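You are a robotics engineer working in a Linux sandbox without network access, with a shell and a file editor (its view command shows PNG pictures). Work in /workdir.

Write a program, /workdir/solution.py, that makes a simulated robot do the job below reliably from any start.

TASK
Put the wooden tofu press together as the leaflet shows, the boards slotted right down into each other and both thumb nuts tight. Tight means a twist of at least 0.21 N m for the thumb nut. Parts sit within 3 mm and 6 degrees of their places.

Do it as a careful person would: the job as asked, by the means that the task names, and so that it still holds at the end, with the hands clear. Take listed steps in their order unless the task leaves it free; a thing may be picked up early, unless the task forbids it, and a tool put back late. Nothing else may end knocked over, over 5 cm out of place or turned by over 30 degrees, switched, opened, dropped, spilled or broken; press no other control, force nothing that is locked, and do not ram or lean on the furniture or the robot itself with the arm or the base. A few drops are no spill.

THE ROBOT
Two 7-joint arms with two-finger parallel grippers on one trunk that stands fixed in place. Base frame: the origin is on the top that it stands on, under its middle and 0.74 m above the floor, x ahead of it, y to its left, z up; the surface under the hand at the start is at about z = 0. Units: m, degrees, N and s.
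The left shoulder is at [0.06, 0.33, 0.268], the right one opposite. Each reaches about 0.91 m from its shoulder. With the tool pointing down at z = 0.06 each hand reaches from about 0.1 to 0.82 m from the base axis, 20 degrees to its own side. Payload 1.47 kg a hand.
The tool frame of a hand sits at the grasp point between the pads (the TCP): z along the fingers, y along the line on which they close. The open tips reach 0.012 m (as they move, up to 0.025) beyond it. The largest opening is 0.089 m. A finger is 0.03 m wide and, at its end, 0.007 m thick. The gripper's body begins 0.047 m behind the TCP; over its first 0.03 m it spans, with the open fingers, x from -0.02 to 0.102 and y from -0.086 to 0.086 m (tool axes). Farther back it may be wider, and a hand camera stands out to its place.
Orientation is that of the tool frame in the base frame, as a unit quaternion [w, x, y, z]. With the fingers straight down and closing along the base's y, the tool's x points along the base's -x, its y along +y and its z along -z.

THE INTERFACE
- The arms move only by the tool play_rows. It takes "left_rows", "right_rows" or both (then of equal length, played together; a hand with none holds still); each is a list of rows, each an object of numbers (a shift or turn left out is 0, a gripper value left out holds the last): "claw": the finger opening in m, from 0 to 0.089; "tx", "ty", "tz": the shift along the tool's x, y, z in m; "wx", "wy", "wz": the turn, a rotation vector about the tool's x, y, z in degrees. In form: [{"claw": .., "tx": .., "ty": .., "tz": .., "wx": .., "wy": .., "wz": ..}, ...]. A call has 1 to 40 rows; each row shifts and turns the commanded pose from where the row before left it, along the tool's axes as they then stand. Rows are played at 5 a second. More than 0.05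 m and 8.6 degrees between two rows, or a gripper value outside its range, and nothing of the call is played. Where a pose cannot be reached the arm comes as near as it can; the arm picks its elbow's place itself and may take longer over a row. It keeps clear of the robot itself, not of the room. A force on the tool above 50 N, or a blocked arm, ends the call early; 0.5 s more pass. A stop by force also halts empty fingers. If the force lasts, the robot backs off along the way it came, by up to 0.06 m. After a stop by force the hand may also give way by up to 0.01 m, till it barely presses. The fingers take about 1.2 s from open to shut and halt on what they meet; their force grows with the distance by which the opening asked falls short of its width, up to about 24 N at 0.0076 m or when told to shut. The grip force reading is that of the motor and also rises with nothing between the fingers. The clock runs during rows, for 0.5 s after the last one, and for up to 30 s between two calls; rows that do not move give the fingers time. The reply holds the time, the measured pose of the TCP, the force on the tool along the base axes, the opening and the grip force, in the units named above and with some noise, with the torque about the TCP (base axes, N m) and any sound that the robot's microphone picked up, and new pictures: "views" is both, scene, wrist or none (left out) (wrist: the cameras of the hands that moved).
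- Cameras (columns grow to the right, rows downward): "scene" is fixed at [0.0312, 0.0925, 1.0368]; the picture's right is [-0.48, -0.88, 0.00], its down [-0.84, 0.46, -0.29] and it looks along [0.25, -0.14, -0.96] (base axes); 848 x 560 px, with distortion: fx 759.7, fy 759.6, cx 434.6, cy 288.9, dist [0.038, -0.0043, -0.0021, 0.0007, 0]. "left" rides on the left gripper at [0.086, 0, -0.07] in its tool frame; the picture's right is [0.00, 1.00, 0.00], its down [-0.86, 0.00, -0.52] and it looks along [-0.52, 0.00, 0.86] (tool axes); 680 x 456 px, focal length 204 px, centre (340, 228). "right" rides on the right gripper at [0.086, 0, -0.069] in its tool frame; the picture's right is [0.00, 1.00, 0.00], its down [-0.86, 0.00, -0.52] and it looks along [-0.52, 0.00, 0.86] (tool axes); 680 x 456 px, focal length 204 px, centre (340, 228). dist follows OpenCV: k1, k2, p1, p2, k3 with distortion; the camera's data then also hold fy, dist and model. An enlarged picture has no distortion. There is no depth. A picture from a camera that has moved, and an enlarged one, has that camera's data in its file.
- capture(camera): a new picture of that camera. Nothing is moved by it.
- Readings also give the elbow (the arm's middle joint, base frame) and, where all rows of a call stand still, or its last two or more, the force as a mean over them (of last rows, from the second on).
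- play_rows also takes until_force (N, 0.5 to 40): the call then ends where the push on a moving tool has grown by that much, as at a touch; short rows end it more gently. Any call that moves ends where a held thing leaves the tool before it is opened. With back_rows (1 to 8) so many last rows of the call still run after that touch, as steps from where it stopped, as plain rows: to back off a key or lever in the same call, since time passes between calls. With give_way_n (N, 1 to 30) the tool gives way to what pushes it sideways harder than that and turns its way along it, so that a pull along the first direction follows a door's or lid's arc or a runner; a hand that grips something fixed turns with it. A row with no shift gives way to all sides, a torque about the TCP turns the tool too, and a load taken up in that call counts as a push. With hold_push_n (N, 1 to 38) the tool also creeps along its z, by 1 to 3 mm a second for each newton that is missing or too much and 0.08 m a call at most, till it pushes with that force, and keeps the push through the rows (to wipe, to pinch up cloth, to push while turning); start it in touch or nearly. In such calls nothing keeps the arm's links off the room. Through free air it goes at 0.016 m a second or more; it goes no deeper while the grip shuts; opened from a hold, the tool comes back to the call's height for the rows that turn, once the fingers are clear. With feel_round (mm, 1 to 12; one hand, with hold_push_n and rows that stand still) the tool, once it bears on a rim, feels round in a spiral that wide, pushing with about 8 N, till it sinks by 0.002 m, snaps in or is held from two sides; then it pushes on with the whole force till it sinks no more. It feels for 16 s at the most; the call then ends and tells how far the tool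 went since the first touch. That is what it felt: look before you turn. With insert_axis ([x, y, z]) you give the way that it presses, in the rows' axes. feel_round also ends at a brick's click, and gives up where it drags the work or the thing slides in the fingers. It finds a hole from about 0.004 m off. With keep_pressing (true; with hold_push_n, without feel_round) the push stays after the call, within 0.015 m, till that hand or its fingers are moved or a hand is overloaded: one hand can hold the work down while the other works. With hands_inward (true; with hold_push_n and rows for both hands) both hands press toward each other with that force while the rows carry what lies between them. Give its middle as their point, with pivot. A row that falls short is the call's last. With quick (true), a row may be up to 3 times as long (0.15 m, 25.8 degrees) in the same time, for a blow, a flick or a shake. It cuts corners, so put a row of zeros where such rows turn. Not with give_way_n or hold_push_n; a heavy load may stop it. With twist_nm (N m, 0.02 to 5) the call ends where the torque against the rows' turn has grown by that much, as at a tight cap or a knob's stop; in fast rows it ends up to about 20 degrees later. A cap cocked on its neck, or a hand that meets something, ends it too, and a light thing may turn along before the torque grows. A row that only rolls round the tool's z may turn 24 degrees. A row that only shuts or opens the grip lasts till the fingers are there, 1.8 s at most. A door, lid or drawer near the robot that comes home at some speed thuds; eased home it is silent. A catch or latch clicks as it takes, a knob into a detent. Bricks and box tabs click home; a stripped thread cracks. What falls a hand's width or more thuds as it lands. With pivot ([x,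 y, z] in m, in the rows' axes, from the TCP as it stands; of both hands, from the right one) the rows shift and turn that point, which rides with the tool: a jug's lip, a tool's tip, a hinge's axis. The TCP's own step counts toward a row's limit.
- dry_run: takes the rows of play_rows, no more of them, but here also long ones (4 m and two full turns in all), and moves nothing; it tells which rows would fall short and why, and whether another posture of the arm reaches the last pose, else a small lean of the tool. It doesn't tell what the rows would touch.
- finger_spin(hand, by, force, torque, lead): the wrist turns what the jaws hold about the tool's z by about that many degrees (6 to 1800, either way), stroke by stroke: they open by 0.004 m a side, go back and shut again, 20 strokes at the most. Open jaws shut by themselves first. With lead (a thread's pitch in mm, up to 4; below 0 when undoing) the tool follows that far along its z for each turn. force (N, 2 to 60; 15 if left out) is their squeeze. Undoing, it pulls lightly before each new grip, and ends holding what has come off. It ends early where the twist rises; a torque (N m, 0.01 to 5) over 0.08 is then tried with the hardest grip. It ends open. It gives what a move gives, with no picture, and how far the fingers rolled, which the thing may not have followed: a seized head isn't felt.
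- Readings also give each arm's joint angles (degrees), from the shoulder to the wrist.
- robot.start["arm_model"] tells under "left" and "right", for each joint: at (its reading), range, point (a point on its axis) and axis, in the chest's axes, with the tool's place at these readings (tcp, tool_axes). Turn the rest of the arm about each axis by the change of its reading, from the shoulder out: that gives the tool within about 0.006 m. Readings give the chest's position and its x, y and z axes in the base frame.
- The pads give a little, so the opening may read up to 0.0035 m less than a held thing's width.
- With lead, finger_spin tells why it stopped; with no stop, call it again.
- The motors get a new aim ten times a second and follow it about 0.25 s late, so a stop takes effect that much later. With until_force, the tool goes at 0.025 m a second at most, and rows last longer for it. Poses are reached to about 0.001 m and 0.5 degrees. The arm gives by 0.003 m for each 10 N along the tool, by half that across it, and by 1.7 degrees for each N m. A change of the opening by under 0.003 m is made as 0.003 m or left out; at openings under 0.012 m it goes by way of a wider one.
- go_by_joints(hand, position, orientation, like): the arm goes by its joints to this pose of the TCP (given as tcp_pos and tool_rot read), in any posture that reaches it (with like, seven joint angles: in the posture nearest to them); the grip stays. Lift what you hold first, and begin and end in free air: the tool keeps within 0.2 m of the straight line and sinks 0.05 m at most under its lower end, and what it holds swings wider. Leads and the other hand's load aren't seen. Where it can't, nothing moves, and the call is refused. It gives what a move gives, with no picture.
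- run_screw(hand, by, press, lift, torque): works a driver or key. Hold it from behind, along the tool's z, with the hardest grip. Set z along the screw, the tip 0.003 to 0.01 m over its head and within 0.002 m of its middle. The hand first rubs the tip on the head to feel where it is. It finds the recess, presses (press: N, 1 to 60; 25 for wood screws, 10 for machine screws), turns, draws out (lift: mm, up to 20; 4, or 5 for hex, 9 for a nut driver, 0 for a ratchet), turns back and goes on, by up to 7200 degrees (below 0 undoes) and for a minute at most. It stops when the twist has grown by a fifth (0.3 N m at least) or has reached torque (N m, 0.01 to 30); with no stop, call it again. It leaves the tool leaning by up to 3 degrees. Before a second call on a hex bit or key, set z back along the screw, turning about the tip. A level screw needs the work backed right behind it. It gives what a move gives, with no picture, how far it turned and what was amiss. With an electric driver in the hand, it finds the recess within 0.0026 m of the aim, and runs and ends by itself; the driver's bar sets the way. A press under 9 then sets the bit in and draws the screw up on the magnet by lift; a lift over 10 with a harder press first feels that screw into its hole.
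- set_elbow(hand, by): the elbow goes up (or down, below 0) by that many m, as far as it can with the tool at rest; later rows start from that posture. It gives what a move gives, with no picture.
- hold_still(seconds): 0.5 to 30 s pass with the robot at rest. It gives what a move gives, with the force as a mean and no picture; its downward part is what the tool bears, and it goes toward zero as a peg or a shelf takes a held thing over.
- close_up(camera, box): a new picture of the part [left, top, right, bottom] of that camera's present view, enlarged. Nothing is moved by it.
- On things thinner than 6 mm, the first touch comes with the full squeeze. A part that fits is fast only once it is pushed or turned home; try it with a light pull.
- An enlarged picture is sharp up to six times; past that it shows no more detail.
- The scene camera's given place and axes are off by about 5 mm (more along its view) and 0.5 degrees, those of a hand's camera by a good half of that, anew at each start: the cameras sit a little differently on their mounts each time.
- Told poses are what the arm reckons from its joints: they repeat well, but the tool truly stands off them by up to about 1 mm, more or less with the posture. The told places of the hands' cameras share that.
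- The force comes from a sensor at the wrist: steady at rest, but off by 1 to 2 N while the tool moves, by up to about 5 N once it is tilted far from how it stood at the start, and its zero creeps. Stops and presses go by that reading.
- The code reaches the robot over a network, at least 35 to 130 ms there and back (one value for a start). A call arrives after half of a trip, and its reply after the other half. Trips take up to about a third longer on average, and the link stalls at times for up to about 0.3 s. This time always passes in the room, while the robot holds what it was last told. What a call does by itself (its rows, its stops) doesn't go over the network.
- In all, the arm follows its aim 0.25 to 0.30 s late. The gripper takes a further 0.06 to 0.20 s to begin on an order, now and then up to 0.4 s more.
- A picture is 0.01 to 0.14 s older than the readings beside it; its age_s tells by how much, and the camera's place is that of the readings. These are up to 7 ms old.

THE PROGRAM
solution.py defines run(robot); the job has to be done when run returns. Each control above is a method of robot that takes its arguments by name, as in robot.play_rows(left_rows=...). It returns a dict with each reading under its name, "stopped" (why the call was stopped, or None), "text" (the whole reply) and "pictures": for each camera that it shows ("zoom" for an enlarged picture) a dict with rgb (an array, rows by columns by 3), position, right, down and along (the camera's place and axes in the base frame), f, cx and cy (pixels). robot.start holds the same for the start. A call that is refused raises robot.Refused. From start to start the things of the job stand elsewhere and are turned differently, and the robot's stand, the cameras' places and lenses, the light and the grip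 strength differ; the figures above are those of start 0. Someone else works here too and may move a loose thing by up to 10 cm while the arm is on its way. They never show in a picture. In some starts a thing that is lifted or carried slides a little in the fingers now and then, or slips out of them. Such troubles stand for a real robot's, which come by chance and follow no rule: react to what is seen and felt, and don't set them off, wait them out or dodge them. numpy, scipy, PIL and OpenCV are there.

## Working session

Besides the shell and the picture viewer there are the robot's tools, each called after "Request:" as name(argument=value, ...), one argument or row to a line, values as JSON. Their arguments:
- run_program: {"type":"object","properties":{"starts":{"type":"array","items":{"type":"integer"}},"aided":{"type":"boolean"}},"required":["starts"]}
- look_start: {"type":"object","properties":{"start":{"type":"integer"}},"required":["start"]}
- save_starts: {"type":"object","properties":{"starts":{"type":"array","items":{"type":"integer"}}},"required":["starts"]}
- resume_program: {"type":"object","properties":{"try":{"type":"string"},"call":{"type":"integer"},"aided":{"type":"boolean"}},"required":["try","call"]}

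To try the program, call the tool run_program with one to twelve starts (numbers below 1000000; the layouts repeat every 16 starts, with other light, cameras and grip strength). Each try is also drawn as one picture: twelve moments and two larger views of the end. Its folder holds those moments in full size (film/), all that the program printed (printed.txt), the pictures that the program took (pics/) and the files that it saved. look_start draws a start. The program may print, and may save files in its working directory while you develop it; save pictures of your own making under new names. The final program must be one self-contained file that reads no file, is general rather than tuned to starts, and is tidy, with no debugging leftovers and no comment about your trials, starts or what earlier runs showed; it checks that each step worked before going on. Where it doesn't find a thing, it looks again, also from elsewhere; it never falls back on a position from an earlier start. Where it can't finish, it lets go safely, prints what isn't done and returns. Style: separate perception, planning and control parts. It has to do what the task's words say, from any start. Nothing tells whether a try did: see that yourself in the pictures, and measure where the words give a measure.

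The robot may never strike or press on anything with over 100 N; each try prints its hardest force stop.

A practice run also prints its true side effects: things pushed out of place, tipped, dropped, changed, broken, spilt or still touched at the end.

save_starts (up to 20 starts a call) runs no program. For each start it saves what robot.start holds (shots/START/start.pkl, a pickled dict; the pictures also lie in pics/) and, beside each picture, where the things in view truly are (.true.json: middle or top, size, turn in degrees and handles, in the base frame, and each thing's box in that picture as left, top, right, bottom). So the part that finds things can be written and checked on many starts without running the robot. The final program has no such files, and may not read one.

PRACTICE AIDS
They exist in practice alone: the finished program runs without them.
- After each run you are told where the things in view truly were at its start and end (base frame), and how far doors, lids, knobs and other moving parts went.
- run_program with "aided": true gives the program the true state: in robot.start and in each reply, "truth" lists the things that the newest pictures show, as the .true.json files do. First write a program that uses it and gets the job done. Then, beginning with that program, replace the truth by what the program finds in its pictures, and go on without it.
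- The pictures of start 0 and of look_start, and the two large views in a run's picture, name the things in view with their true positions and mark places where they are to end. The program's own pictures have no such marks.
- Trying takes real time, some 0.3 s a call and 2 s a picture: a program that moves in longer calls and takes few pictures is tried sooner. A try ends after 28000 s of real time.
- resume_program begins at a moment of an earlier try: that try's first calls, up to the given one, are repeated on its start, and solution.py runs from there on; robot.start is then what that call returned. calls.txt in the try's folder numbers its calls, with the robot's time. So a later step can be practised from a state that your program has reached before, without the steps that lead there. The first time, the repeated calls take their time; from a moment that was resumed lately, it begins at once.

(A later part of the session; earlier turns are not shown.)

Request:
run_program(
  starts=[1008,1009,1010,1011,1012,1013],
)

```text
start 1008: the program ran to its end; ended at 998 s after 610 calls; force stops 0; side effects: none; picture: runs/055_start1008/film.png
truly, at the start (base frame, m): tofu press base middle [0.266, 0.01, 0.067], turned 79.0 degrees; drain plate middle [0.169, 0.215, 0.006], turned -87.0 degrees; long side board middle [0.403, -0.149, 0.04], turned 176.0 degrees; short end board middle [0.352, -0.304, 0.035], turned -156.0 degrees; long side board middle [0.4, -0.191, 0.04], turned 176.0 degrees; short end board middle [0.369, -0.342, 0.035], turned -156.0 degrees; wooden plunger middle [0.423, 0.221, 0.029], turned -93.0 degrees; press bar middle [0.451, -0.002, 0.007], turned 95.0 degrees; rubber buffer middle [0.342, 0.241, 0.008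], turned 53.0 degrees; rubber buffer middle [0.212, 0.302, 0.008], turned 35.0 degrees; thumb nut middle [0.212, -0.161, 0.009], turned 72.0 degrees; thumb nut middle [0.147, -0.216, 0.009], turned 69.0 degrees; long board rack middle [0.402, -0.17, 0.01], turned -94.0 degrees; iron pot prong middle [0.345, 0.425, 0.044], turned -180.0 degrees; leaflet middle [0.606, 0.021, 0.133], turned -91.0 degrees; iron pot prong middle [0.345, 0.465, 0.044], turned -180.0 degrees
truly, at the end (base frame, m): tofu press base middle [0.264, 0.012, 0.067], turned 79.0 degrees; drain plate middle [0.264, 0.012, 0.029], turned 79.0 degrees; long side board middle [0.23, 0.019, 0.043], turned -101.0 degrees; short end board middle [0.274, 0.065, 0.048], turned -11.0 degrees; long side board middle [0.297, 0.005, 0.043], turned -101.0 degrees; short end board middle [0.254, -0.041, 0.048], turned -11.0 degrees; wooden plunger middle [0.263, 0.012, 0.064], turned -101.0 degrees; press bar middle [0.264, 0.011, 0.102], turned 79.0 degrees; rubber buffer middle [0.247, -0.074, 0.117], turned 64.0 degrees; rubber buffer middle [0.281, 0.098, 0.117], turned 94.0 degrees; thumb nut middle [0.247, -0.075, 0.134], turned 76.0 degrees; thumb nut middle [0.281, 0.098, 0.134], turned -37.0 degrees
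The press is together.

start 1009: the program ran to its end; ended at 1037 s after 611 calls; force stops 0; side effects: none; picture: runs/055_start1009/film.png
truly, at the start (base frame, m): tofu press base middle [0.199, 0.028, 0.067], turned -20.0 degrees; drain plate middle [0.26, 0.236, 0.006], turned -56.0 degrees; long side board middle [0.328, -0.145, 0.04], turned 174.0 degrees; short end board middle [0.307, -0.281, 0.035], turned -167.0 degrees; long side board middle [0.323, -0.187, 0.04], turned 174.0 degrees; short end board middle [0.317, -0.322, 0.035], turned -167.0 degrees; wooden plunger middle [0.42, 0.226, 0.029], turned -118.0 degrees; press bar middle [0.381, 0.014, 0.007], turned -78.0 degrees; rubber buffer middle [0.185, -0.115, 0.008], turned 107.0 degrees; thumb nut middle [0.079, -0.102, 0.009], turned 173.0 degrees; thumb nut middle [0.083, -0.153, 0.009], turned 99.0 degrees; leaflet middle [0.593, 0.09, 0.133], turned -90.0 degrees; iron pot prong middle [0.345, 0.425, 0.044], turned -180.0 degrees; long board rack middle [0.325, -0.166, 0.01], turned -96.0 degrees; iron pot prong middle [0.345, 0.465, 0.044], turned -180.0 degrees; iron pot prong middle [0.345, 0.505, 0.044], turned -180.0 degrees
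truly, at the end (base frame, m): tofu press base middle [0.196, 0.029, 0.067], turned -20.0 degrees; drain plate middle [0.196, 0.029, 0.029], turned -20.0 degrees; long side board middle [0.209, 0.06, 0.043], turned -20.0 degrees; short end board middle [0.146, 0.047, 0.048], turned 70.0 degrees; long side board middle [0.185, -0.003, 0.043], turned 160.0 degrees; short end board middle [0.247, 0.01, 0.048], turned 70.0 degrees; wooden plunger middle [0.197, 0.029, 0.064], turned -20.0 degrees; press bar middle [0.196, 0.029, 0.102], turned -20.0 degrees; rubber buffer middle [0.279, -0.001, 0.117], turned -116.0 degrees; rubber buffer middle [0.114, 0.06, 0.117], turned 167.0 degrees; thumb nut middle [0.279, -0.002, 0.134], turned 179.0 degrees; thumb nut middle [0.114, 0.059, 0.134], turned 63.0 degrees
The press is together.

start 1010: the program ran to its end; ended at 1232 s after 683 calls; force stops 0; side effects: none; picture: runs/055_start1010/film.png
truly, at the start (base frame, m): tofu press base middle [0.211, -0.056, 0.067], turned -90.0 degrees; drain plate middle [0.203, 0.185, 0.006], turned 130.0 degrees; long side board middle [0.271, -0.213, 0.04], turned 176.0 degrees; short end board middle [0.267, -0.344, 0.035], turned 170.0 degrees; long side board middle [0.268, -0.255, 0.04], turned 176.0 degrees; short end board middle [0.259, -0.385, 0.035], turned 170.0 degrees; wooden plunger middle [0.346, 0.179, 0.029], turned 13.0 degrees; press bar middle [0.329, -0.044, 0.007], turned 79.0 degrees; rubber buffer middle [-0.031, 0.235, 0.008], turned 0.0 degrees; rubber buffer middle [0.198, 0.091, 0.008], turned -7.0 degrees; thumb nut middle [0.039, -0.095, 0.009], turned -53.0 degrees; thumb nut middle [0.147, -0.223, 0.009], turned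 81.0 degrees; leaflet middle [0.545, -0.019, 0.133], turned -97.0 degrees; long board rack middle [0.27, -0.234, 0.01], turned -94.0 degrees; short board rack middle [0.263, -0.364, 0.01], turned -100.0 degrees; iron pot prong middle [0.295, 0.375, 0.044], turned -180.0 degrees
truly, at the end (base frame, m): tofu press base middle [0.211, -0.054, 0.067], turned -90.0 degrees; long side board middle [0.245, -0.054, 0.043], turned 90.0 degrees; short end board middle [0.211, 0.0, 0.048], turned 0.0 degrees; long side board middle [0.177, -0.054, 0.043], turned -90.0 degrees; short end board middle [0.21, -0.108, 0.048], turned 180.0 degrees; wooden plunger middle [0.211, -0.055, 0.064], turned -90.0 degrees; press bar middle [0.21, -0.053, 0.102], turned 90.0 degrees; rubber buffer middle [0.212, 0.033, 0.117], turned -69.0 degrees; rubber buffer middle [0.211, -0.141, 0.117], turned -124.0 degrees; thumb nut middle [0.211, -0.142, 0.134], turned -70.0 degrees; thumb nut middle [0.211, 0.034, 0.134], turned -118.0 degrees
Setback: the long board is not between the fingers.
Setback: the left arm finds no free way.
Setback: the left arm finds no free way.
The press is together.

start 1011: the program ran to its end; ended at 1125 s after 663 calls; force stops 0; side effects: none; picture: runs/055_start1011/film.png
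truly, at the start (base frame, m): tofu press base middle [0.273, 0.028, 0.067], turned -80.0 degrees; long side board middle [0.36, -0.144, 0.04], turned -169.0 degrees; short end board middle [0.317, -0.276, 0.035], turned -176.0 degrees; long side board middle [0.368, -0.185, 0.04], turned -169.0 degrees; short end board middle [0.319, -0.318, 0.035], turned -176.0 degrees; wooden plunger middle [0.348, 0.27, 0.029], turned 160.0 degrees; press bar middle [0.408, 0.068, 0.007], turned -86.0 degrees; rubber buffer middle [0.148, 0.046, 0.008], turned 154.0 degrees; rubber buffer middle [0.074, 0.015, 0.008], turned 145.0 degrees; thumb nut middle [0.12, -0.142, 0.009], turned 148.0 degrees; thumb nut middle [0.169, -0.233, 0.009], turned 76.0 degrees; long board rack middle [0.364, -0.165, 0.01], turned -79.0 degrees; short board rack middle [0.318, -0.297, 0.01], turned -86.0 degrees; leaflet middle [0.593, 0.036, 0.133], turned -87.0 degrees; iron pot prong middle [0.345, 0.425, 0.044], turned -180.0 degrees; iron pot prong middle [0.345, 0.465, 0.044], turned -180.0 degrees
truly, at the end (base frame, m): tofu press base middle [0.276, 0.031, 0.067], turned -80.0 degrees; long side board middle [0.242, 0.025, 0.043], turned -80.0 degrees; short end board middle [0.285, -0.022, 0.048], turned -171.0 degrees; long side board middle [0.309, 0.037, 0.043], turned -80.0 degrees; short end board middle [0.267, 0.084, 0.048], turned 10.0 degrees; wooden plunger middle [0.277, 0.03, 0.064], turned 100.0 degrees; press bar middle [0.276, 0.031, 0.102], turned -80.0 degrees; rubber buffer middle [0.291, -0.055, 0.117], turned 44.0 degrees; rubber buffer middle [0.261, 0.117, 0.117], turned 48.0 degrees; thumb nut middle [0.29, -0.055, 0.134], turned -107.0 degrees; thumb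 nut middle [0.261, 0.118, 0.134], turned -86.0 degrees
Setback: the buffer is not where it was.
The press is together.

start 1012: the program ran to its end; ended at 1059 s after 553 calls; force stops 0; side effects: none; picture: runs/055_start1012/film.png
truly, at the start (base frame, m): tofu press base middle [0.268, -0.062, 0.067], turned -102.0 degrees; drain plate middle [0.373, 0.162, 0.006], turned -34.0 degrees; long side board middle [0.378, -0.263, 0.04], turned -178.0 degrees; short end board middle [0.191, -0.402, 0.035], turned -159.0 degrees; long side board middle [0.379, -0.305, 0.04], turned -178.0 degrees; short end board middle [0.206, -0.441, 0.035], turned -159.0 degrees; wooden plunger middle [0.135, 0.213, 0.029], turned 47.0 degrees; press bar middle [0.38, -0.085, 0.007], turned -90.0 degrees; rubber buffer middle [0.422, -0.129, 0.008], turned 113.0 degrees; rubber buffer middle [0.129, -0.031, 0.008], turned 61.0 degrees; thumb nut middle [0.191, -0.275, 0.009], turned 71.0 degrees; thumb nut middle [0.314, -0.378, 0.009], turned 78.0 degrees; leaflet middle [0.554, -0.014, 0.133], turned -91.0 degrees; short board rack middle [0.199, -0.421, 0.01], turned -69.0 degrees; iron pot prong middle [0.345, 0.325, 0.044], turned -180.0 degrees; iron pot prong middle [0.345, 0.365, 0.044], turned -180.0 degrees
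truly, at the end (base frame, m): tofu press base middle [0.268, -0.062, 0.067], turned -102.0 degrees; long side board middle [0.234, -0.055, 0.043], turned -102.0 degrees; short end board middle [0.278, -0.008, 0.048], turned -12.0 degrees; long side board middle [0.301, -0.069, 0.043], turned -102.0 degrees; short end board middle [0.256, -0.115, 0.048], turned 168.0 degrees; wooden plunger middle [0.268, -0.06, 0.064], turned -102.0 degrees; press bar middle [0.268, -0.061, 0.102], turned 78.0 degrees; rubber buffer middle [0.249, -0.148, 0.117], turned 64.0 degrees; rubber buffer middle [0.44, 0.503, 0.011], turned -65.0 degrees; thumb nut middle [0.191, -0.275, 0.009], turned 71.0 degrees; thumb nut middle [0.314, -0.378, 0.009], turned 78.0 degrees
Setback: the buffer is not between the fingers.
Setback: no buffer is in sight.
Setback: no buffer is in sight.
Setback: there is no room to grip the buffer that way.
Setback: the buffer is out of reach.
Setback: the buffer is not where it was.
Setback: no buffer is in sight.
Setback: no buffer is in sight.
Setback: no buffer is in sight.
Setback: the buffer is not where it was.
Setback: the buffer is not where it was.
Setback: no buffer is in sight.
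Not built in: buffer, thumb nut, thumb nut.

start 1013: the program ran to its end; ended at 1028 s after 627 calls; force stops 0; side effects: none; picture: runs/055_start1013/film.png
truly, at the start (base frame, m): tofu press base middle [0.269, 0.006, 0.067], turned -94.0 degrees; drain plate middle [0.254, 0.263, 0.006], turned 7.0 degrees; long side board middle [0.353, -0.154, 0.04], turned 176.0 degrees; short end board middle [0.366, -0.304, 0.035], turned 154.0 degrees; long side board middle [0.35, -0.196, 0.04], turned 176.0 degrees; short end board middle [0.348, -0.342, 0.035], turned 154.0 degrees; wooden plunger middle [0.402, 0.311, 0.029], turned 12.0 degrees; press bar middle [0.388, 0.043, 0.007], turned -86.0 degrees; rubber buffer middle [0.283, 0.195, 0.008], turned -116.0 degrees; rubber buffer middle [0.087, 0.208, 0.008], turned 27.0 degrees; thumb nut middle [0.131, -0.165, 0.009], turned -131.0 degrees; thumb nut middle [0.191, -0.145, 0.009], turned 78.0 degrees; leaflet middle [0.566, -0.088, 0.133], turned -94.0 degrees; long board rack middle [0.351, -0.175, 0.01], turned -94.0 degrees; short board rack middle [0.357, -0.323, 0.01], turned -116.0 degrees; iron pot prong middle [0.345, 0.425, 0.044], turned -180.0 degrees
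truly, at the end (base frame, m): tofu press base middle [0.269, 0.008, 0.067], turned -95.0 degrees; drain plate middle [0.269, 0.008, 0.029], turned -94.0 degrees; long side board middle [0.235, 0.01, 0.043], turned -95.0 degrees; short end board middle [0.273, 0.061, 0.048], turned -4.0 degrees; long side board middle [0.303, 0.005, 0.043], turned -95.0 degrees; short end board middle [0.265, -0.046, 0.048], turned -4.0 degrees; wooden plunger middle [0.269, 0.006, 0.064], turned -94.0 degrees; press bar middle [0.269, 0.008, 0.102], turned -94.0 degrees; rubber buffer middle [0.262, -0.08, 0.117], turned -19.0 degrees; rubber buffer middle [0.275, 0.095, 0.117], turned 114.0 degrees; thumb nut middle [0.276, 0.095, 0.134], turned 124.0 degrees; thumb nut middle [0.262, -0.08, 0.134], turned 149.0 degrees
Setback: the drain plate is not between the fingers.
The press is together.
```

View /workdir/runs/055_start1012/film.png

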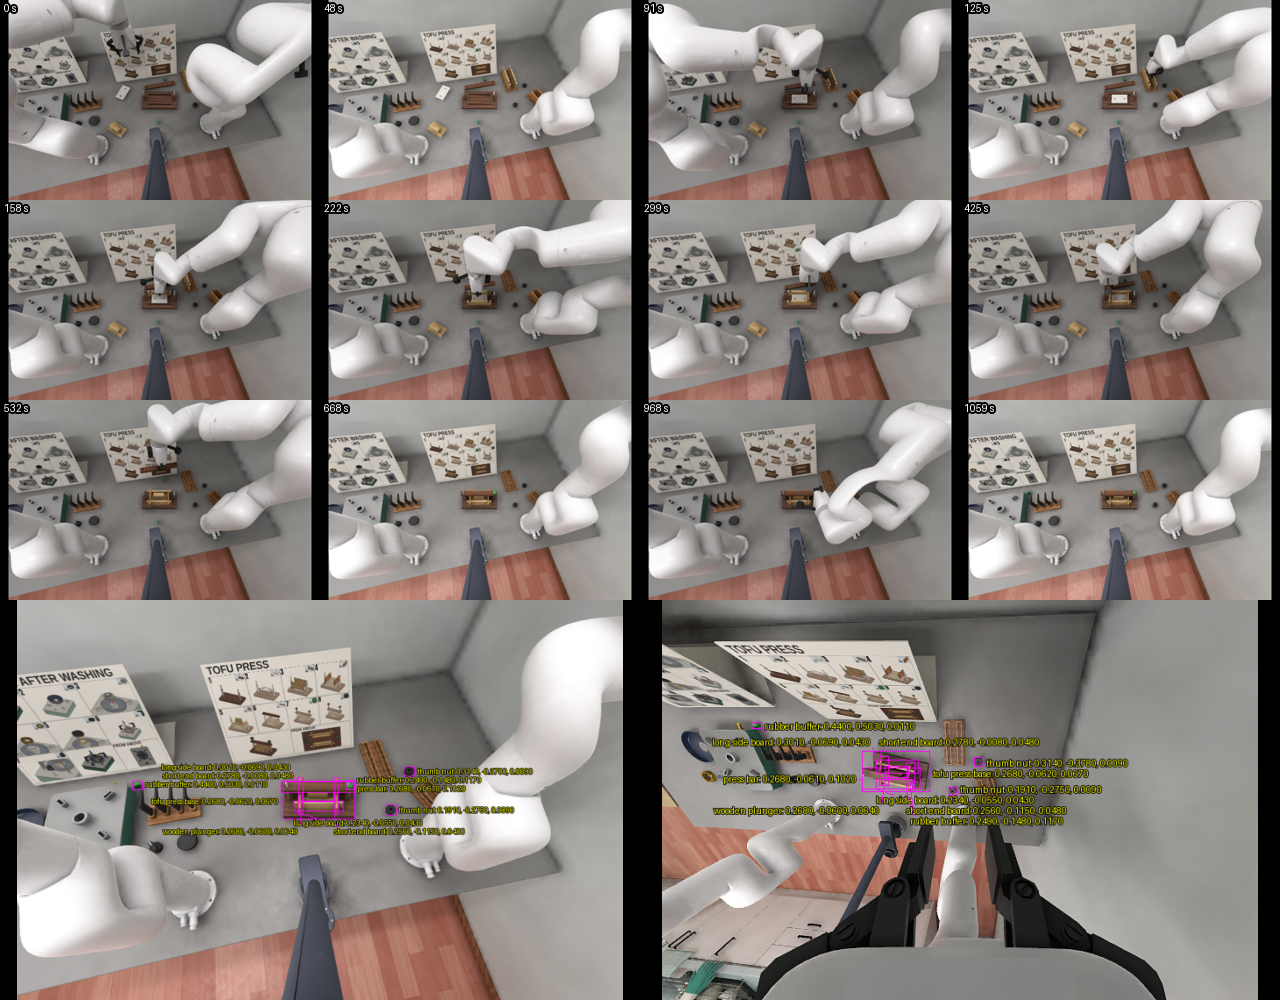

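```bash
cd /workdir; cat src/36_stray.py; sed -n 18,180p src/38_world.py
```

```text
class Clues:
    """What a far view tells about a thing that may lie anyhow, beside or on the known (shape, pose) pairs."""

    BLURS = (3.0, 1.5, 0.7)    # pixels of the small picture

    def __init__(self, view, kind, known):
        self.view = view
        hidden, taken = (mask[::2, ::2] > 0 for mask in (view.covered, view.without(known).covered))
        colour = view.colours[kind.colour]
        self.filling = np.float32(np.where(hidden, 0.4, np.where(taken, 0.3 + 0.4 * colour, colour)))
        explained = np.zeros(hidden.shape, bool)
        for shape, place in known:
            columns, rows = np.int32(seen_edges(view, shape, place)[1] / 2).T
            explained[rows, columns] = True
        creases = creases_in(view.logs, 0.04) * ~(hidden | ndimage.binary_dilation(explained, np.ones((3, 3))))
        creases = np.float32(np.dstack([creases.real, creases.imag]))
        self.creases = [cv2.GaussianBlur(creases, (0, 0), blur) * float(np.hypot(1, blur)) for blur in self.BLURS]
        random, samples = np.random.default_rng(0), kind.shape.samples
        self.samples = random.permutation(samples[samples[:, 13] == 0])[:90]
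        self.skin = random.permutation(kind.shape.skin(6 * MM))[:40]

    def colour_at(self, points):
        pixels = self.view.project(points)
        return np.where(self.view.shows(pixels), self.view.sample(self.filling, pixels), 0.4)

    def rate(self, places, sharpness):
        """For each pose, how well the thing's colour fills it and edges run along its own."""
        points, tangents, first, second = (self.samples[:, i:i + 3] for i in (0, 3, 6, 9))
        eyes = np.einsum("ni,nij->nj", self.view.eye - places[:, :3, 3], places[:, :3, :3])
        facing = np.maximum(*(eyes @ normals.T - (points * normals).sum(1) for normals in (first, second))) > 0
        pixels, further = (self.view.project(placed_all(places, points + k * tangents)) for k in (0, MM))
        x, y = np.moveaxis(further - pixels, -1, 0)
        real, imaginary = np.moveaxis(self.view.sample(self.creases[sharpness], pixels), -1, 0)
        along = (real * (x * x - y * y) - imaginary * 2 * x * y) / (x * x + y * y + 0.05)
        groups = np.c_[np.abs(tangents[:, 0]) > 0.7, np.abs(tangents[:, 0]) <= 0.7].astype(float)
        edges = (np.clip(along, 0, 1) * facing) @ groups / np.maximum(facing @ groups, 1)
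        return np.sqrt(edges.prod(1)) * self.colour_at(placed_all(places, self.skin)).mean(1)


def stray_sites(kind, clues, hints):
    """Patches of space in which the views see the thing's colour, the likeliest first, as their points and odds."""
    spots = np.stack([TABLE_AREA.points(level)[::3, ::3] for level in np.arange(0.005, 0.13, 0.01)], 2)
    odds = np.prod([clue.colour_at(spots.reshape(len(spots), -1, 3)) for clue in clues], 0).reshape(spots.shape[:3])
    odds = odds ** 3 * np.exp(-spots[..., 2] / 0.05)
    ground, reach = spots[:, :, 0, :2], kind.footprint[0] / 2 + 0.03
    promise = ndimage.gaussian_filter(odds.sum(2), kind.footprint[1] / (9 * Area.CELL) + 1) ** 0.5
    promise *= np.exp(-np.min([np.linalg.norm(ground - hint[:2, 3], axis=2) for hint in hints], 0) / 0.1)
    while promise.max() > 0:
        ways = np.linalg.norm(ground - ground.reshape(-1, 2)[promise.argmax()], axis=2)
        yield spots[ways < reach].reshape(-1, 3), odds[ways < reach].ravel() + 1e-20
        promise[ways < reach] = 0


def random_places(site, skin, random, count):
    """Poses that a fallen thing may have, each with a point of its skin at a point of the site."""
    spots, odds = site
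    spots = random.choice(spots, count, p=odds / odds.sum())
    angles = random.uniform(-np.pi, np.pi, (count, 3))
    angles[:, 0] = np.where(random.random(count) < 0.5, angles[:, 0], random.integers(4, size=count) * np.pi / 2)
    angles[:, 1] *= random.choice((0.05, 0.15, 0.5), count)
    places = np.tile(np.eye(4), (count, 1, 1))
    places[:, :3, :3] = Rotation.from_euler("xyz", angles).as_matrix()
    places[:, :3, 3] = spots - (places[:, :3, :3] @ random.choice(skin, count)[..., None])[..., 0]
    return places


def levers_of(points):
    """How far the points typically lie from each of the axes through their middle."""
    return np.sqrt(points.var(0).sum() - points.var(0))


def jostled(places, corners, random, spread):
    """The poses, each shifted and turned by about that much at its corners, and kept above the table."""
    moves = spread * random.standard_normal((len(places), 6)) * random.choice((0.3, 0.7, 1.5), (len(places), 1))
    steps = np.tile(np.eye(4), (len(places), 1, 1))
    steps[:, :3, :3] = Rotation.from_rotvec(moves[:, 3:] / levers_of(corners)).as_matrix()
    steps[:, :3, 3] = moves[:, :3] + corners.mean(0) - steps[:, :3, :3] @ corners.mean(0)
    places = places @ steps
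    places[:, 2, 3] -= np.minimum(placed_all(places, corners)[..., 2].min(1), 0)
    return places


def stray_places(kind, clues, site, random):
    """The likeliest poses of a fallen thing at a site: random ones climb, and the best go on."""
    corners = kind.corners

    def rate(places, sharpness):
        batches = np.array_split(places, len(places) // 2000 + 1)
        return np.concatenate([sum(clue.rate(batch, sharpness) for clue in clues) for batch in batches]) / len(clues)

    places = jostled(random_places(site, clues[0].skin, random, 30000), corners, random, 0.0)
    for sharpness, climbers, rounds, spread in ((0, 4000, 25, 6 * MM), (1, 1000, 50, 4 * MM), (2, 250, 100, 2 * MM)):
        scores = rate(places, sharpness)
        best = np.argsort(-scores)[:climbers]
        places, scores = places[best], scores[best]
        for _ in range(rounds):
            tries = jostled(places, corners, random, spread)
            ratings = rate(tries, sharpness)
            places[ratings > scores], scores = tries[ratings > scores], np.maximum(ratings, scores)
    places = places[np.argsort(-scores)]
    cells = np.rint(placed_all(places, kind.middle[None])[:, 0] / (6 * MM))
    return places[np.sort(np.unique(cells, axis=0, return_index=True)[1])[:16]]


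def find_stray(kind, views, known, guesses, hints):
    """The best fit of a thing in any pose: at one of the guessed poses, or else at a site near the hinted places."""
    clues, random, room = [Clues(view, kind, known) for view in views], np.random.default_rng(0), Room(known)
    sigma = 4 * MM / np.r_[1, 1, 1, levers_of(kind.corners)]
    sigma[3:] = np.minimum(sigma[3:], 7 * DEG)

    def merit(fit):
        skin = apply(fit.pose, clues[0].skin)
        core = 0.7 * skin + 0.3 * apply(fit.pose, kind.middle)
        possible = np.median(room.gaps(core)) > -MM and skin[:, 2].min() > -4 * MM
        return possible * fit.evidence * np.mean([clue.colour_at(skin[None]) for clue in clues])

    def refined(place):
        return fit_edges(views, kind.shape, place, sigma, place @ pose(kind.middle), known)

    best = Fit(pose())
    searches = (stray_places(kind, clues, site, random) for site in stray_sites(kind, clues, hints))
    for places in itertools.chain([guesses], itertools.islice(searches, 3)):
        best = max([best, *map(refined, places)], key=merit)
        for _ in range(12 * (merit(best) > 0)):
            best = max(best, refined(jostled(best.pose[None], kind.corners, random, 5 * MM)[0]), key=merit)
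        if best.quality > 0.85:
            break
    return replace(best, pose=kind.plainest(best.pose))
    guessed: bool = True                            # nothing has been seen yet

    @classmethod
    def unseen(cls, free_ys):
        """Before the first look, the whole table may be taken; the room is as wide as the given places show."""
        clutter = Shape()
        clutter.block((-0.2, -1, 0), (0.7, 1, 0.14))
        clutter.block((0.47, -1, 0), (0.7, 1, 0.27))
        return cls(walls_shape(max(0.55, max(free_ys) + 0.15), min(-0.48, min(free_ys) - 0.15)), clutter)

    @property
    def steps_left(self):
        return STEPS[len(self.built):]

    def step_for(self, kind):
        return next(step for step in self.steps_left if step.kind is kind)

    def seat_of(self, step):
        return self.base.pose @ step.seat

    def loose_ones(self, kind):
        return [thing for thing in self.loose if thing.kind is kind]

    def odds(self, place):
        """How likely it is that what looks like a part at that place is one."""
        misses = sum(distance(place, miss) < 12 * MM for miss in self.misses)
        return 0.5 ** misses / (1 + (distance(place, self.base.pose) / 0.65) ** 4)

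    def correct(self, thing, place):
        """Take in a close look; neighbours that have only been seen from afar will be off in the same way."""
        shift = (place - thing.pose)[:3, 3] * (1, 1, 0)
        for other in self.loose + self.standing:
            if not (thing.examined or other.examined) and distance(other.pose, place) < 0.1:
                other.pose = shifted(other.pose, shift)
        thing.pose, thing.examined = place, True

    def up_to(self, step):
        """The world as it will be when that step's turn has come."""
        steps = self.steps_left[:self.steps_left.index(step)]
        used = {earlier.kind for earlier in steps} - {step.kind}
        return replace(self, built=self.built + [Thing(step.kind, step.seat) for step in steps],
                       loose=[thing for thing in self.loose if thing.kind not in used])

    def built_solids(self):
        return [(thing.kind.shape, self.base.pose @ thing.pose) for thing in self.built]

    def seen_solids(self, without=None):
        """The things whose shapes are known, as (shape, pose) pairs."""
        things = [thing for thing in (self.base, *self.loose, *self.standing) if thing not in (None, without)]
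        return [(thing.kind.shape, thing.pose) for thing in things] + self.built_solids() + [(MAST, np.eye(4))]

    def solids(self, without=None):
        """All that the robot has to keep off, except the table."""
        return self.seen_solids(without) + [(self.clutter, np.eye(4)), (self.walls, np.eye(4))]


class Survey:
    """Takes stock of the table from far views: wide ones, and sharper ones of the work area."""

    LEAST_MERIT = 0.17

    def __init__(self, wide, sharp):
        for view in wide + sharp:
            view.colours = colours_of(view)
        self.wide, self.sharp, self.bare = wide, sharp, sharp

    def cover(self, things):
        self.wide, self.sharp = ([view.without(things) for view in views] for views in (self.wide, self.sharp))

    def best(self, options):
        """Of the (merit, things) options, the things of the best one, if that is good enough."""
        merit, things = max(options, key=lambda option: option[0], default=(0, []))
        things = things if merit > self.LEAST_MERIT else []
        self.cover([(thing.kind.shape, thing.pose) for thing in things])
        return things

    def base(self, built, before):
        """The base with what is built on it; in doubt, it has not been turned end for end."""
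        press = BASE.carrying([(thing.kind, thing.pose) for thing in built])
        press, options = replace(press, colour="wood" if built else "dark"), []
        for score, place in likely_places(press, self.sharp, TABLE_AREA, 3):
            for way in ways_round(place, 2 if built else 1):
                fit = fit_from_afar(press, self.sharp, way)
                favour = 1.2 if built and fit.pose[:3, 0] @ before.pose[:3, 0] > 0 else 1.0
                options.append((favour * score * fit.support ** 2, [Thing(press, fit.pose)]))
        return next((Thing(BASE, self.aligned(press, thing.pose)) for thing in self.best(options)), None)

    def aligned(self, kind, place):
        """Shift the cameras till they agree on a thing's place; gives that place, midway between their own."""
        fits = [fit_from_afar(kind, [view], place) for view in self.bare]
        if min(fit.support for fit in fits) < 0.5:
            return place
        middle = np.mean([fit.pose[:3, 3] for fit in fits], 0)
        for fit, sharp, bare in zip(fits, self.sharp, self.bare):
            sharp.frame = bare.frame = shifted(bare.frame, middle - fit.pose[:3, 3])
        return pose(middle, place[:3, :3])

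    def rack(self, board, wanted):
        """A board's rack, followed by the boards in it."""
        rack, options = RACKS[board], []
        loads = [slots for count in range(wanted + 1) for slots in itertools.combinations(RACK_SLOTS, count)]
        for score, place in likely_places(rack, self.sharp, TABLE_AREA, 3):
            fits = [(fit_from_afar(rack.carrying([(board, slot) for slot in slots]), self.sharp, place), slots)
                    for slots in loads]
            fit, slots = max(fits, key=lambda pair: pair[0].evidence)
            things = [Thing(rack, fit.pose)] + [Thing(board, fit.pose @ slot) for slot in slots]
            options.append((score * fit.support ** 2, things))
        return self.best(options)

    def leaflet(self, base):
        area = Area((0.4, base.pose[1, 3] - 0.3), (0.7, base.pose[1, 3] + 0.3))
        return self.best([(merit, [Thing(LEAFLET, fit.pose)]) for merit, fit in find(LEAFLET, self.wide, area)])

    def parts(self, world, kind, wanted):
        found = [(merit * world.odds(fit.pose), fit)
                 for merit, fit in find(kind, self.sharp, TABLE_AREA, count=10 if kind.round else 3)]
        things = []
        for merit, fit in sorted(found, key=lambda pair: -pair[0]):
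            if len(things) < wanted and all(distance(fit.pose, thing.pose) > kind.footprint[1] / 2
                                            for thing in things):
                things += self.best([(merit, [Thing(kind, fit.pose)])])
        return things

    def strays(self, world, kind, wanted, guesses, hints):
        """Look for parts of that kind in any pose, where one is missing or does not look level."""
        racks = [thing.pose for thing in world.standing if thing.kind is RACKS.get(kind)]
        guesses = guesses + [rack @ slot @ lean for rack in racks for slot in RACK_SLOTS for lean in SLOT_LEANS]
        things = world.loose_ones(kind)
        for thing in things + [None] * (wanted - len(things)):
            known, level = world.seen_solids(thing), Fit(pose())
            if thing:
                level = fit_part(self.bare, kind, thing.pose, [2 * MM, 2 * MM, MM, 0, 0, DEG], None, known)
            if level.quality < 0.7:
                fit = find_stray(kind, self.bare, known, guesses + [level.pose] * bool(thing), hints)
                if fit.quality > 0.68 and fit.evidence > 1.3 * max(level.evidence, 0) + 30:
                    world.loose = [other for other in world.loose if other is not thing] + [Thing(kind, fit.pose)]

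    def update(self, world, wanted, hints):
        """Fill in the world, in which the wanted kinds should lie loose; tells whether the base was found.

        The first of them may have fallen, near one of the hinted places.
        """
        base, before = self.base(world.built, world.base), world.loose + world.standing
        if not base:
            return False
        world.base, world.standing, world.loose = base, self.leaflet(base), []
        for board, rack in RACKS.items():
            things = self.rack(board, wanted.count(board)) or [thing for thing in before if thing.kind is rack]
            world.standing += things[:1]
            world.loose += things[1:]
        for kind in (PLUNGER, BAR, PLATE, BUFFER, NUT):
            if kind in wanted:
                world.loose += self.parts(world, kind, wanted.count(kind))
        for kind in wanted[:1]:
            guesses = [thing.pose for thing in before if thing.kind is kind]
            guesses.append(world.seat_of(world.step_for(kind)))
            self.strays(world, kind, wanted.count(kind), guesses, hints + guesses)
        if world.guessed:
            ys = [thing.pose[1, 3] for thing in world.loose + world.standing + [base]]
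            world.walls, world.guessed = walls_shape(max(0.55, max(ys) + 0.2), min(-0.48, min(ys) - 0.2)), False
        world.clutter = find_clutter([view.without(world.seen_solids(), grow=15 * MM) for view in self.wide])
        return True
```

```bash
cd /workdir; cat dev/cfg.py; cat dev/drill.py | cut -c1-220; cat src/34_find.py; awk '{print $1,$2,$4}' runs/055_start1012/calls.txt | sed -n 315,375p | tr '\n' ';'
```

```text
DROPS=5
def CFG(world):
    table={(273,28):[NUT],(266,10):[BUFFER],(211,-56):[PLUNGER],(225,46):[LONG_BOARD],(277,-91):[SHORT_BOARD],(262,-106):[NUT],(261,-207):[BAR,PLATE],(204,132):[PLUNGER],(101,163):[BUFFER]}
    return table[min(table,key=lambda k:np.hypot(*(world.base.pose[:2,3]/MM-k)))]
# ---- dev: drop one kind of part again and again, and recover it up to the point where it would be built in
def run(robot):
    t=time.time(); r=_Robot(robot); job=Job(r); crew,world=job.crew,job.world
    rng=np.random.default_rng(int(abs(robot.start['pictures']['left']['rgb'].sum()))%100000)
    crew.wake(); crew.take_stock(LOOKOUTS[0])
    bx=round(world.base.pose[1,3]*100); kinds=CFG(world); count=[0]
    class Done(Exception): pass
    for kind in kinds:
        first=[s for s in STEPS if s.kind is kind]; rest=[s for s in STEPS if s.kind is not kind]; STEPS[:]=first+rest
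        class F:
            def __init__(s,crew,hand,step,reach): s.h=hand
            def build_in(s):
                h=s.h; count[0]+=1; _l('#### READY',count[0],kind.name)
                if count[0]>DROPS: job.put_aside(h,job.chooser.stopovers(kind)); raise Done
                z=rng.uniform(.05,.16); p=next(job.planner.free_places(kind,h.part)); rc=job.planner.placing(h.arm,h.load,Step(kind,None),p)
                if rc: crew.travel(h,rc.posture)
                else: z=max(z,.15)
                h.move(raised(h.tool,z-h.part[2,3])@pose(turn=(rng.normal(0,.15),rng.normal(0,.3),0)),until_force=6)
                m={'tx':rng.normal(0,.006),'ty':rng.normal(0,.004),'wy':rng.normal(0,2.5)}
                h.play([{'claw':h.opening+.012,**m}]*3+[{}]*2); h.play([{'claw':0.0}]*1+[{}]*4); _l('DROPPED at',h.part[:3,3]/MM); _S['focus']=h.part; h.check_load(); h.let_go(.06); raise Setback('dropped')
            def take_over(s,t): raise Setback('take over')
        globals()['Fitter']=F; count[0]=0; _S['focus']=None; job.SETBACKS=4*DROPS; job.MOVES=10*DROPS
        try: job.build()
        except Done: pass
        job.clear_hands()
    _l('real %.0f s'%(time.time()-t))
def _truth_after(s,r,world,wanted,hints):
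    n=_name(wanted[0].shape); _l('   TRUE',[((np.array(t['centre'])/MM).round().tolist(),t['tilt'],t['yaw']) for t in _S.get('truth') or [] if t['name']==n])
_wrap(Survey,'update',after=_truth_after)

_fs=Chooser.for_step
def _for_step(c,step):
    if _S.get('focus') is not None:
        c.world.loose_ones=lambda k:sorted(World.loose_ones(c.world,k),key=lambda t:distance(t.pose,_S['focus']))[:1]
    try: return _fs(c,step)
    finally: c.world.__dict__.pop('loose_ones',None)
Chooser.for_step=_for_step
_sd2=set_down
def set_down(crew,hand,reach): _S['focus']=reach.part; _sd2(crew,hand,reach)
class Area:
    """A grid over a rectangle of the table."""

    CELL = 2.5 * MM

    def __init__(self, low, high):
        self.grid = np.moveaxis(np.mgrid[low[0]:high[0]:self.CELL, low[1]:high[1]:self.CELL], 0, -1)

    def points(self, level):
        return np.dstack([self.grid, np.full(self.grid.shape[:2], level)])

    def laid_out(self, view, image, level):
        """What an image of the view holds at that level above each cell; nan where it is not shown."""
        pixels = view.project(self.points(level))
        return np.where(view.shows(pixels, -0.49), view.sample(image, pixels), np.nan)

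    def creases(self, view, level):
        return creases_in([self.laid_out(view, channel, level) for channel in view.logs], 0.06)


def creases_in(layers, contrast):
    """A picture's edges as complex numbers: how far they exceed that contrast, and twice their direction."""
    slopes = np.array([ndimage.sobel(layer, 0) + 1j * ndimage.sobel(layer, 1) for layer in layers]) / 8
    strength = contrast ** 2 + (np.abs(slopes) ** 2).sum(0)
    return np.where(np.isnan(strength), np.nan, np.nan_to_num((slopes ** 2).sum(0)) / np.nan_to_num(strength, nan=1))


WORK_AREA = Area((-0.06, -0.6), (0.45, 0.5))
TABLE_AREA = Area((-0.13, -0.75), (0.6, 0.75))


def ramp(values, zero, one):
    return np.clip((values - zero) / (one - zero), 0, 1)


def mean_where_shown(layers):
    return np.nansum(layers, 0) / np.maximum(np.isfinite(layers).sum(0), 1)


def colours_of(view):
    """For each colour of the kit, how much each pixel has it; the grey table is the reference."""
    logs = np.log(view.small + 4)
    pixels = view.project(WORK_AREA.points(0.0)[::3, ::3])
    table = view.sample(logs, pixels)[view.shows(pixels)]
    table = table if len(table) > 100 else logs[::4, ::4].reshape(-1, 3)
    warmth = table[:, 0] - table[:, 2]
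    grey = np.median(table[np.abs(warmth - np.percentile(warmth, 25)) < 0.06], 0)
    red, green, blue = np.moveaxis(logs - grey, 2, 0)
    warmth, lightness = red - blue, (red + green + blue) / 3
    hue = (red - green) / np.maximum(warmth, 0.05)
    wood, rubber = ramp(warmth, 0.08, 0.2), ramp(green - np.maximum(red, blue), 0.1, 0.3)
    plain = ramp(warmth, 0.25, 0.12) * (1 - rubber)
    black = ndimage.grey_closing(plain * (0.35 + 0.65 * ramp(lightness, 0.1, -1.5)), 5)    # over a nut's brass ring
    return {"wood": wood, "dark": wood * ramp(hue, 0.5, 0.6), "pale": wood * ramp(hue, 0.42, 0.37),
            "orange": wood * ramp(hue, 0.68, 0.58), "green": rubber,
            "white": plain * ramp(lightness, 0.1, 0.35), "black": black}


def beyond_footprint(kind, yaw, offsets):
    """How far outside a thing's footprint the points at these offsets from it lie."""
    length, width, middle = kind.footprint
    x, y = np.moveaxis(offsets @ flat(0, 0, yaw)[:2, :2] - (0, middle), -1, 0)
    return np.hypot(x, y) - width / 2 if kind.round else np.maximum(np.abs(x) - length / 2, np.abs(y) - width / 2)


def likeness(kind, yaw, filling, creases):
    """For each cell, how well the thing's colour fills its footprint there and edges run round it."""
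    length, width, middle = kind.footprint
    band = np.clip(0.3 * width, 8 * MM, 15 * MM)
    cells = int((np.hypot(length, width) / 2 + abs(middle) + band) / Area.CELL) + 2
    beyond = beyond_footprint(kind, yaw, np.mgrid[-cells:cells + 1, -cells:cells + 1].transpose(1, 2, 0) * Area.CELL)
    inside, outside, rim = beyond < 0, (beyond > MM) & (beyond < band), np.abs(beyond) < 0.7 * Area.CELL
    along_x, along_y = np.gradient(beyond, Area.CELL)
    outline = (along_x + 1j * along_y) ** 2 * rim / rim.sum()
    pairs = (filling, inside / inside.sum() - outside / outside.sum()), (creases.real, outline.real), \
        (creases.imag, outline.imag)
    return sum(cv2.filter2D(np.float32(layer), -1, np.float32(kernel), borderType=cv2.BORDER_CONSTANT)
               for layer, kernel in pairs) / 2


def likely_places(kind, views, area, count):
    """The places that look most like the thing, as (score, pose) pairs."""
    filling = mean_where_shown([np.minimum(*(area.laid_out(view, view.colours[kind.colour], level)
                                             for level in (0.0, kind.slab))) for view in views])
    creases = mean_where_shown([area.creases(view, kind.slab) for view in views])
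    yaws = [0] if kind.round else np.arange(-115, -64, 2) * DEG if kind is LEAFLET else np.arange(0, 180, 4) * DEG
    scores = np.array([likeness(kind, yaw, filling, creases) for yaw in yaws])
    best, places = scores.max(0), []
    while len(places) < count and best.max() > 0.1:
        cell = np.unravel_index(best.argmax(), best.shape)
        yaw = yaws[scores[:, *cell].argmax()]
        places.append((float(best[cell]), flat(*area.grid[cell], yaw)))
        middle = apply(places[-1][1], (0, -kind.footprint[2], 0))[:2]
        best[beyond_footprint(kind, yaw, area.grid - middle) < 10 * MM] = 0
    return places


def nearest_fit(views, shape, place, sigma, blockers=()):
    """Fit a thing in each far view by itself, since they disagree a little, and keep the most telling fit."""
    fits = [(fit_edges([view], shape, place, sigma, None, blockers), distance(view.frame, place)) for view in views]
    return max(fits, key=lambda pair: pair[0].count * pair[0].support / pair[1])[0]


def fit_from_afar(kind, views, place, doubt=6 * MM):
    """Fit a thing that stands level."""
    return nearest_fit(views, kind.shape, place, [40 * MM if kind is LEAFLET else doubt, doubt, 0.5 * MM, 0, 0,
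                                                  20 * DEG * (kind is NUT) if kind.round else doubt / 0.14])


def find(kind, views, area, count=3):
    """Fits of the thing at its likeliest places, as (merit, fit) pairs."""
    fits = [(score, fit_from_afar(kind, views, place)) for score, place in likely_places(kind, views, area, count)]
    return [(score * fit.support ** 2, fit) for score, fit in fits]


def find_clutter(views):
    """Blocks over whatever still shows on the table; at the back, where leaflets stand, they are tall."""
    area, patch = Area((0.02, -0.8), (0.62, 0.8)), np.ones((11, 11), np.uint8)
    layers = [np.abs(area.creases(view, 0.0)) for view in views]
    busy = [cv2.morphologyEx(np.uint8(layer > 0.5), cv2.MORPH_CLOSE, patch) | np.isnan(layer) for layer in layers]
    taken = cv2.morphologyEx(np.uint8(np.all(busy, 0) & np.isfinite(layers).any(0)), cv2.MORPH_OPEN, patch[:5, :5])
    cells, clutter = area.grid[taken > 0], Shape()
    squares = np.floor(cells / 0.1)
    for square in np.unique(squares, axis=0):
        inside = cells[(squares == square).all(1)]
        if len(inside) > 40:
            low, high = inside.min(0) - 6 * MM, inside.max(0) + 6 * MM
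            clutter.block((*low, 0), (*high, 0.35 if low[0] > 0.48 else 0.09))
    return clutter
315 576.3 close_up;316 577.5 play_rows;317 578.3 play_rows;318 579.6 play_rows;319 582.4 play_rows;320 582.4 close_up;321 584.2 go_by_joints;322 585.5 go_by_joints;323 585.6 close_up;324 587.5 play_rows;325 587.6 close_up;326 587.6 close_up;327 589.9 play_rows;328 589.9 close_up;329 590.0 close_up;330 591.9 play_rows;331 593.4 play_rows;332 598.6 play_rows;333 598.6 close_up;334 598.7 close_up;335 600.2 play_rows;336 602.9 play_rows;337 603.0 close_up;338 603.0 close_up;339 604.8 play_rows;340 608.3 go_by_joints;341 610.1 go_by_joints;342 612.2 play_rows;343 614.1 go_by_joints;344 615.8 go_by_joints;345 620.7 play_rows;346 620.8 close_up;347 624.2 play_rows;348 625.8 play_rows;349 625.8 close_up;350 627.1 play_rows;351 628.0 play_rows;352 632.3 play_rows;353 634.2 go_by_joints;354 635.8 go_by_joints;355 635.8 capture;356 635.9 close_up;357 635.9 close_up;358 636.0 close_up;359 636.0 close_up;360 636.1 close_up;361 636.1 close_up;362 636.3 capture;363 636.4 close_up;364 636.4 close_up;365 636.5 close_up;366 636.5 close_up;367 636.6 close_up;368 636.7 close_up;369 667.8 go_by_joints;370 669.1 go_by_joints;371 669.1 capture;372 669.2 close_up;373 669.2 close_up;374 669.3 close_up;375 669.4 close_up;
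```

```bash
cd /workdir; md5sum solution.py /tmp/final_candidate.py; wc -l src/*; ls runs | tail -15
```

```text
b8fe3992c54920b5295ab2da313d1d36  solution.py
b8fe3992c54920b5295ab2da313d1d36  /tmp/final_candidate.py
    21 src/00_head.py
   102 src/10_geometry.py
   156 src/20_shape.py
    26 src/21_room.py
   254 src/22_kit.py
   104 src/24_gripper.py
    71 src/30_view.py
   127 src/32_fit.py
   129 src/34_find.py
   128 src/36_stray.py
   239 src/38_world.py
    88 src/40_arm.py
    18 src/42_room.py
   454 src/44_plan.py
    86 src/46_choose.py
   206 src/50_hand.py
    65 src/52_crew.py
   351 src/54_handle.py
   102 src/60_job.py
  2727 total
052_start148
052_start152
053_start141
054_start157
054_start160
054_start161
054_start162
054_start164
054_start169
055_start1008
055_start1009
055_start1010
055_start1011
055_start1012
055_start1013
```

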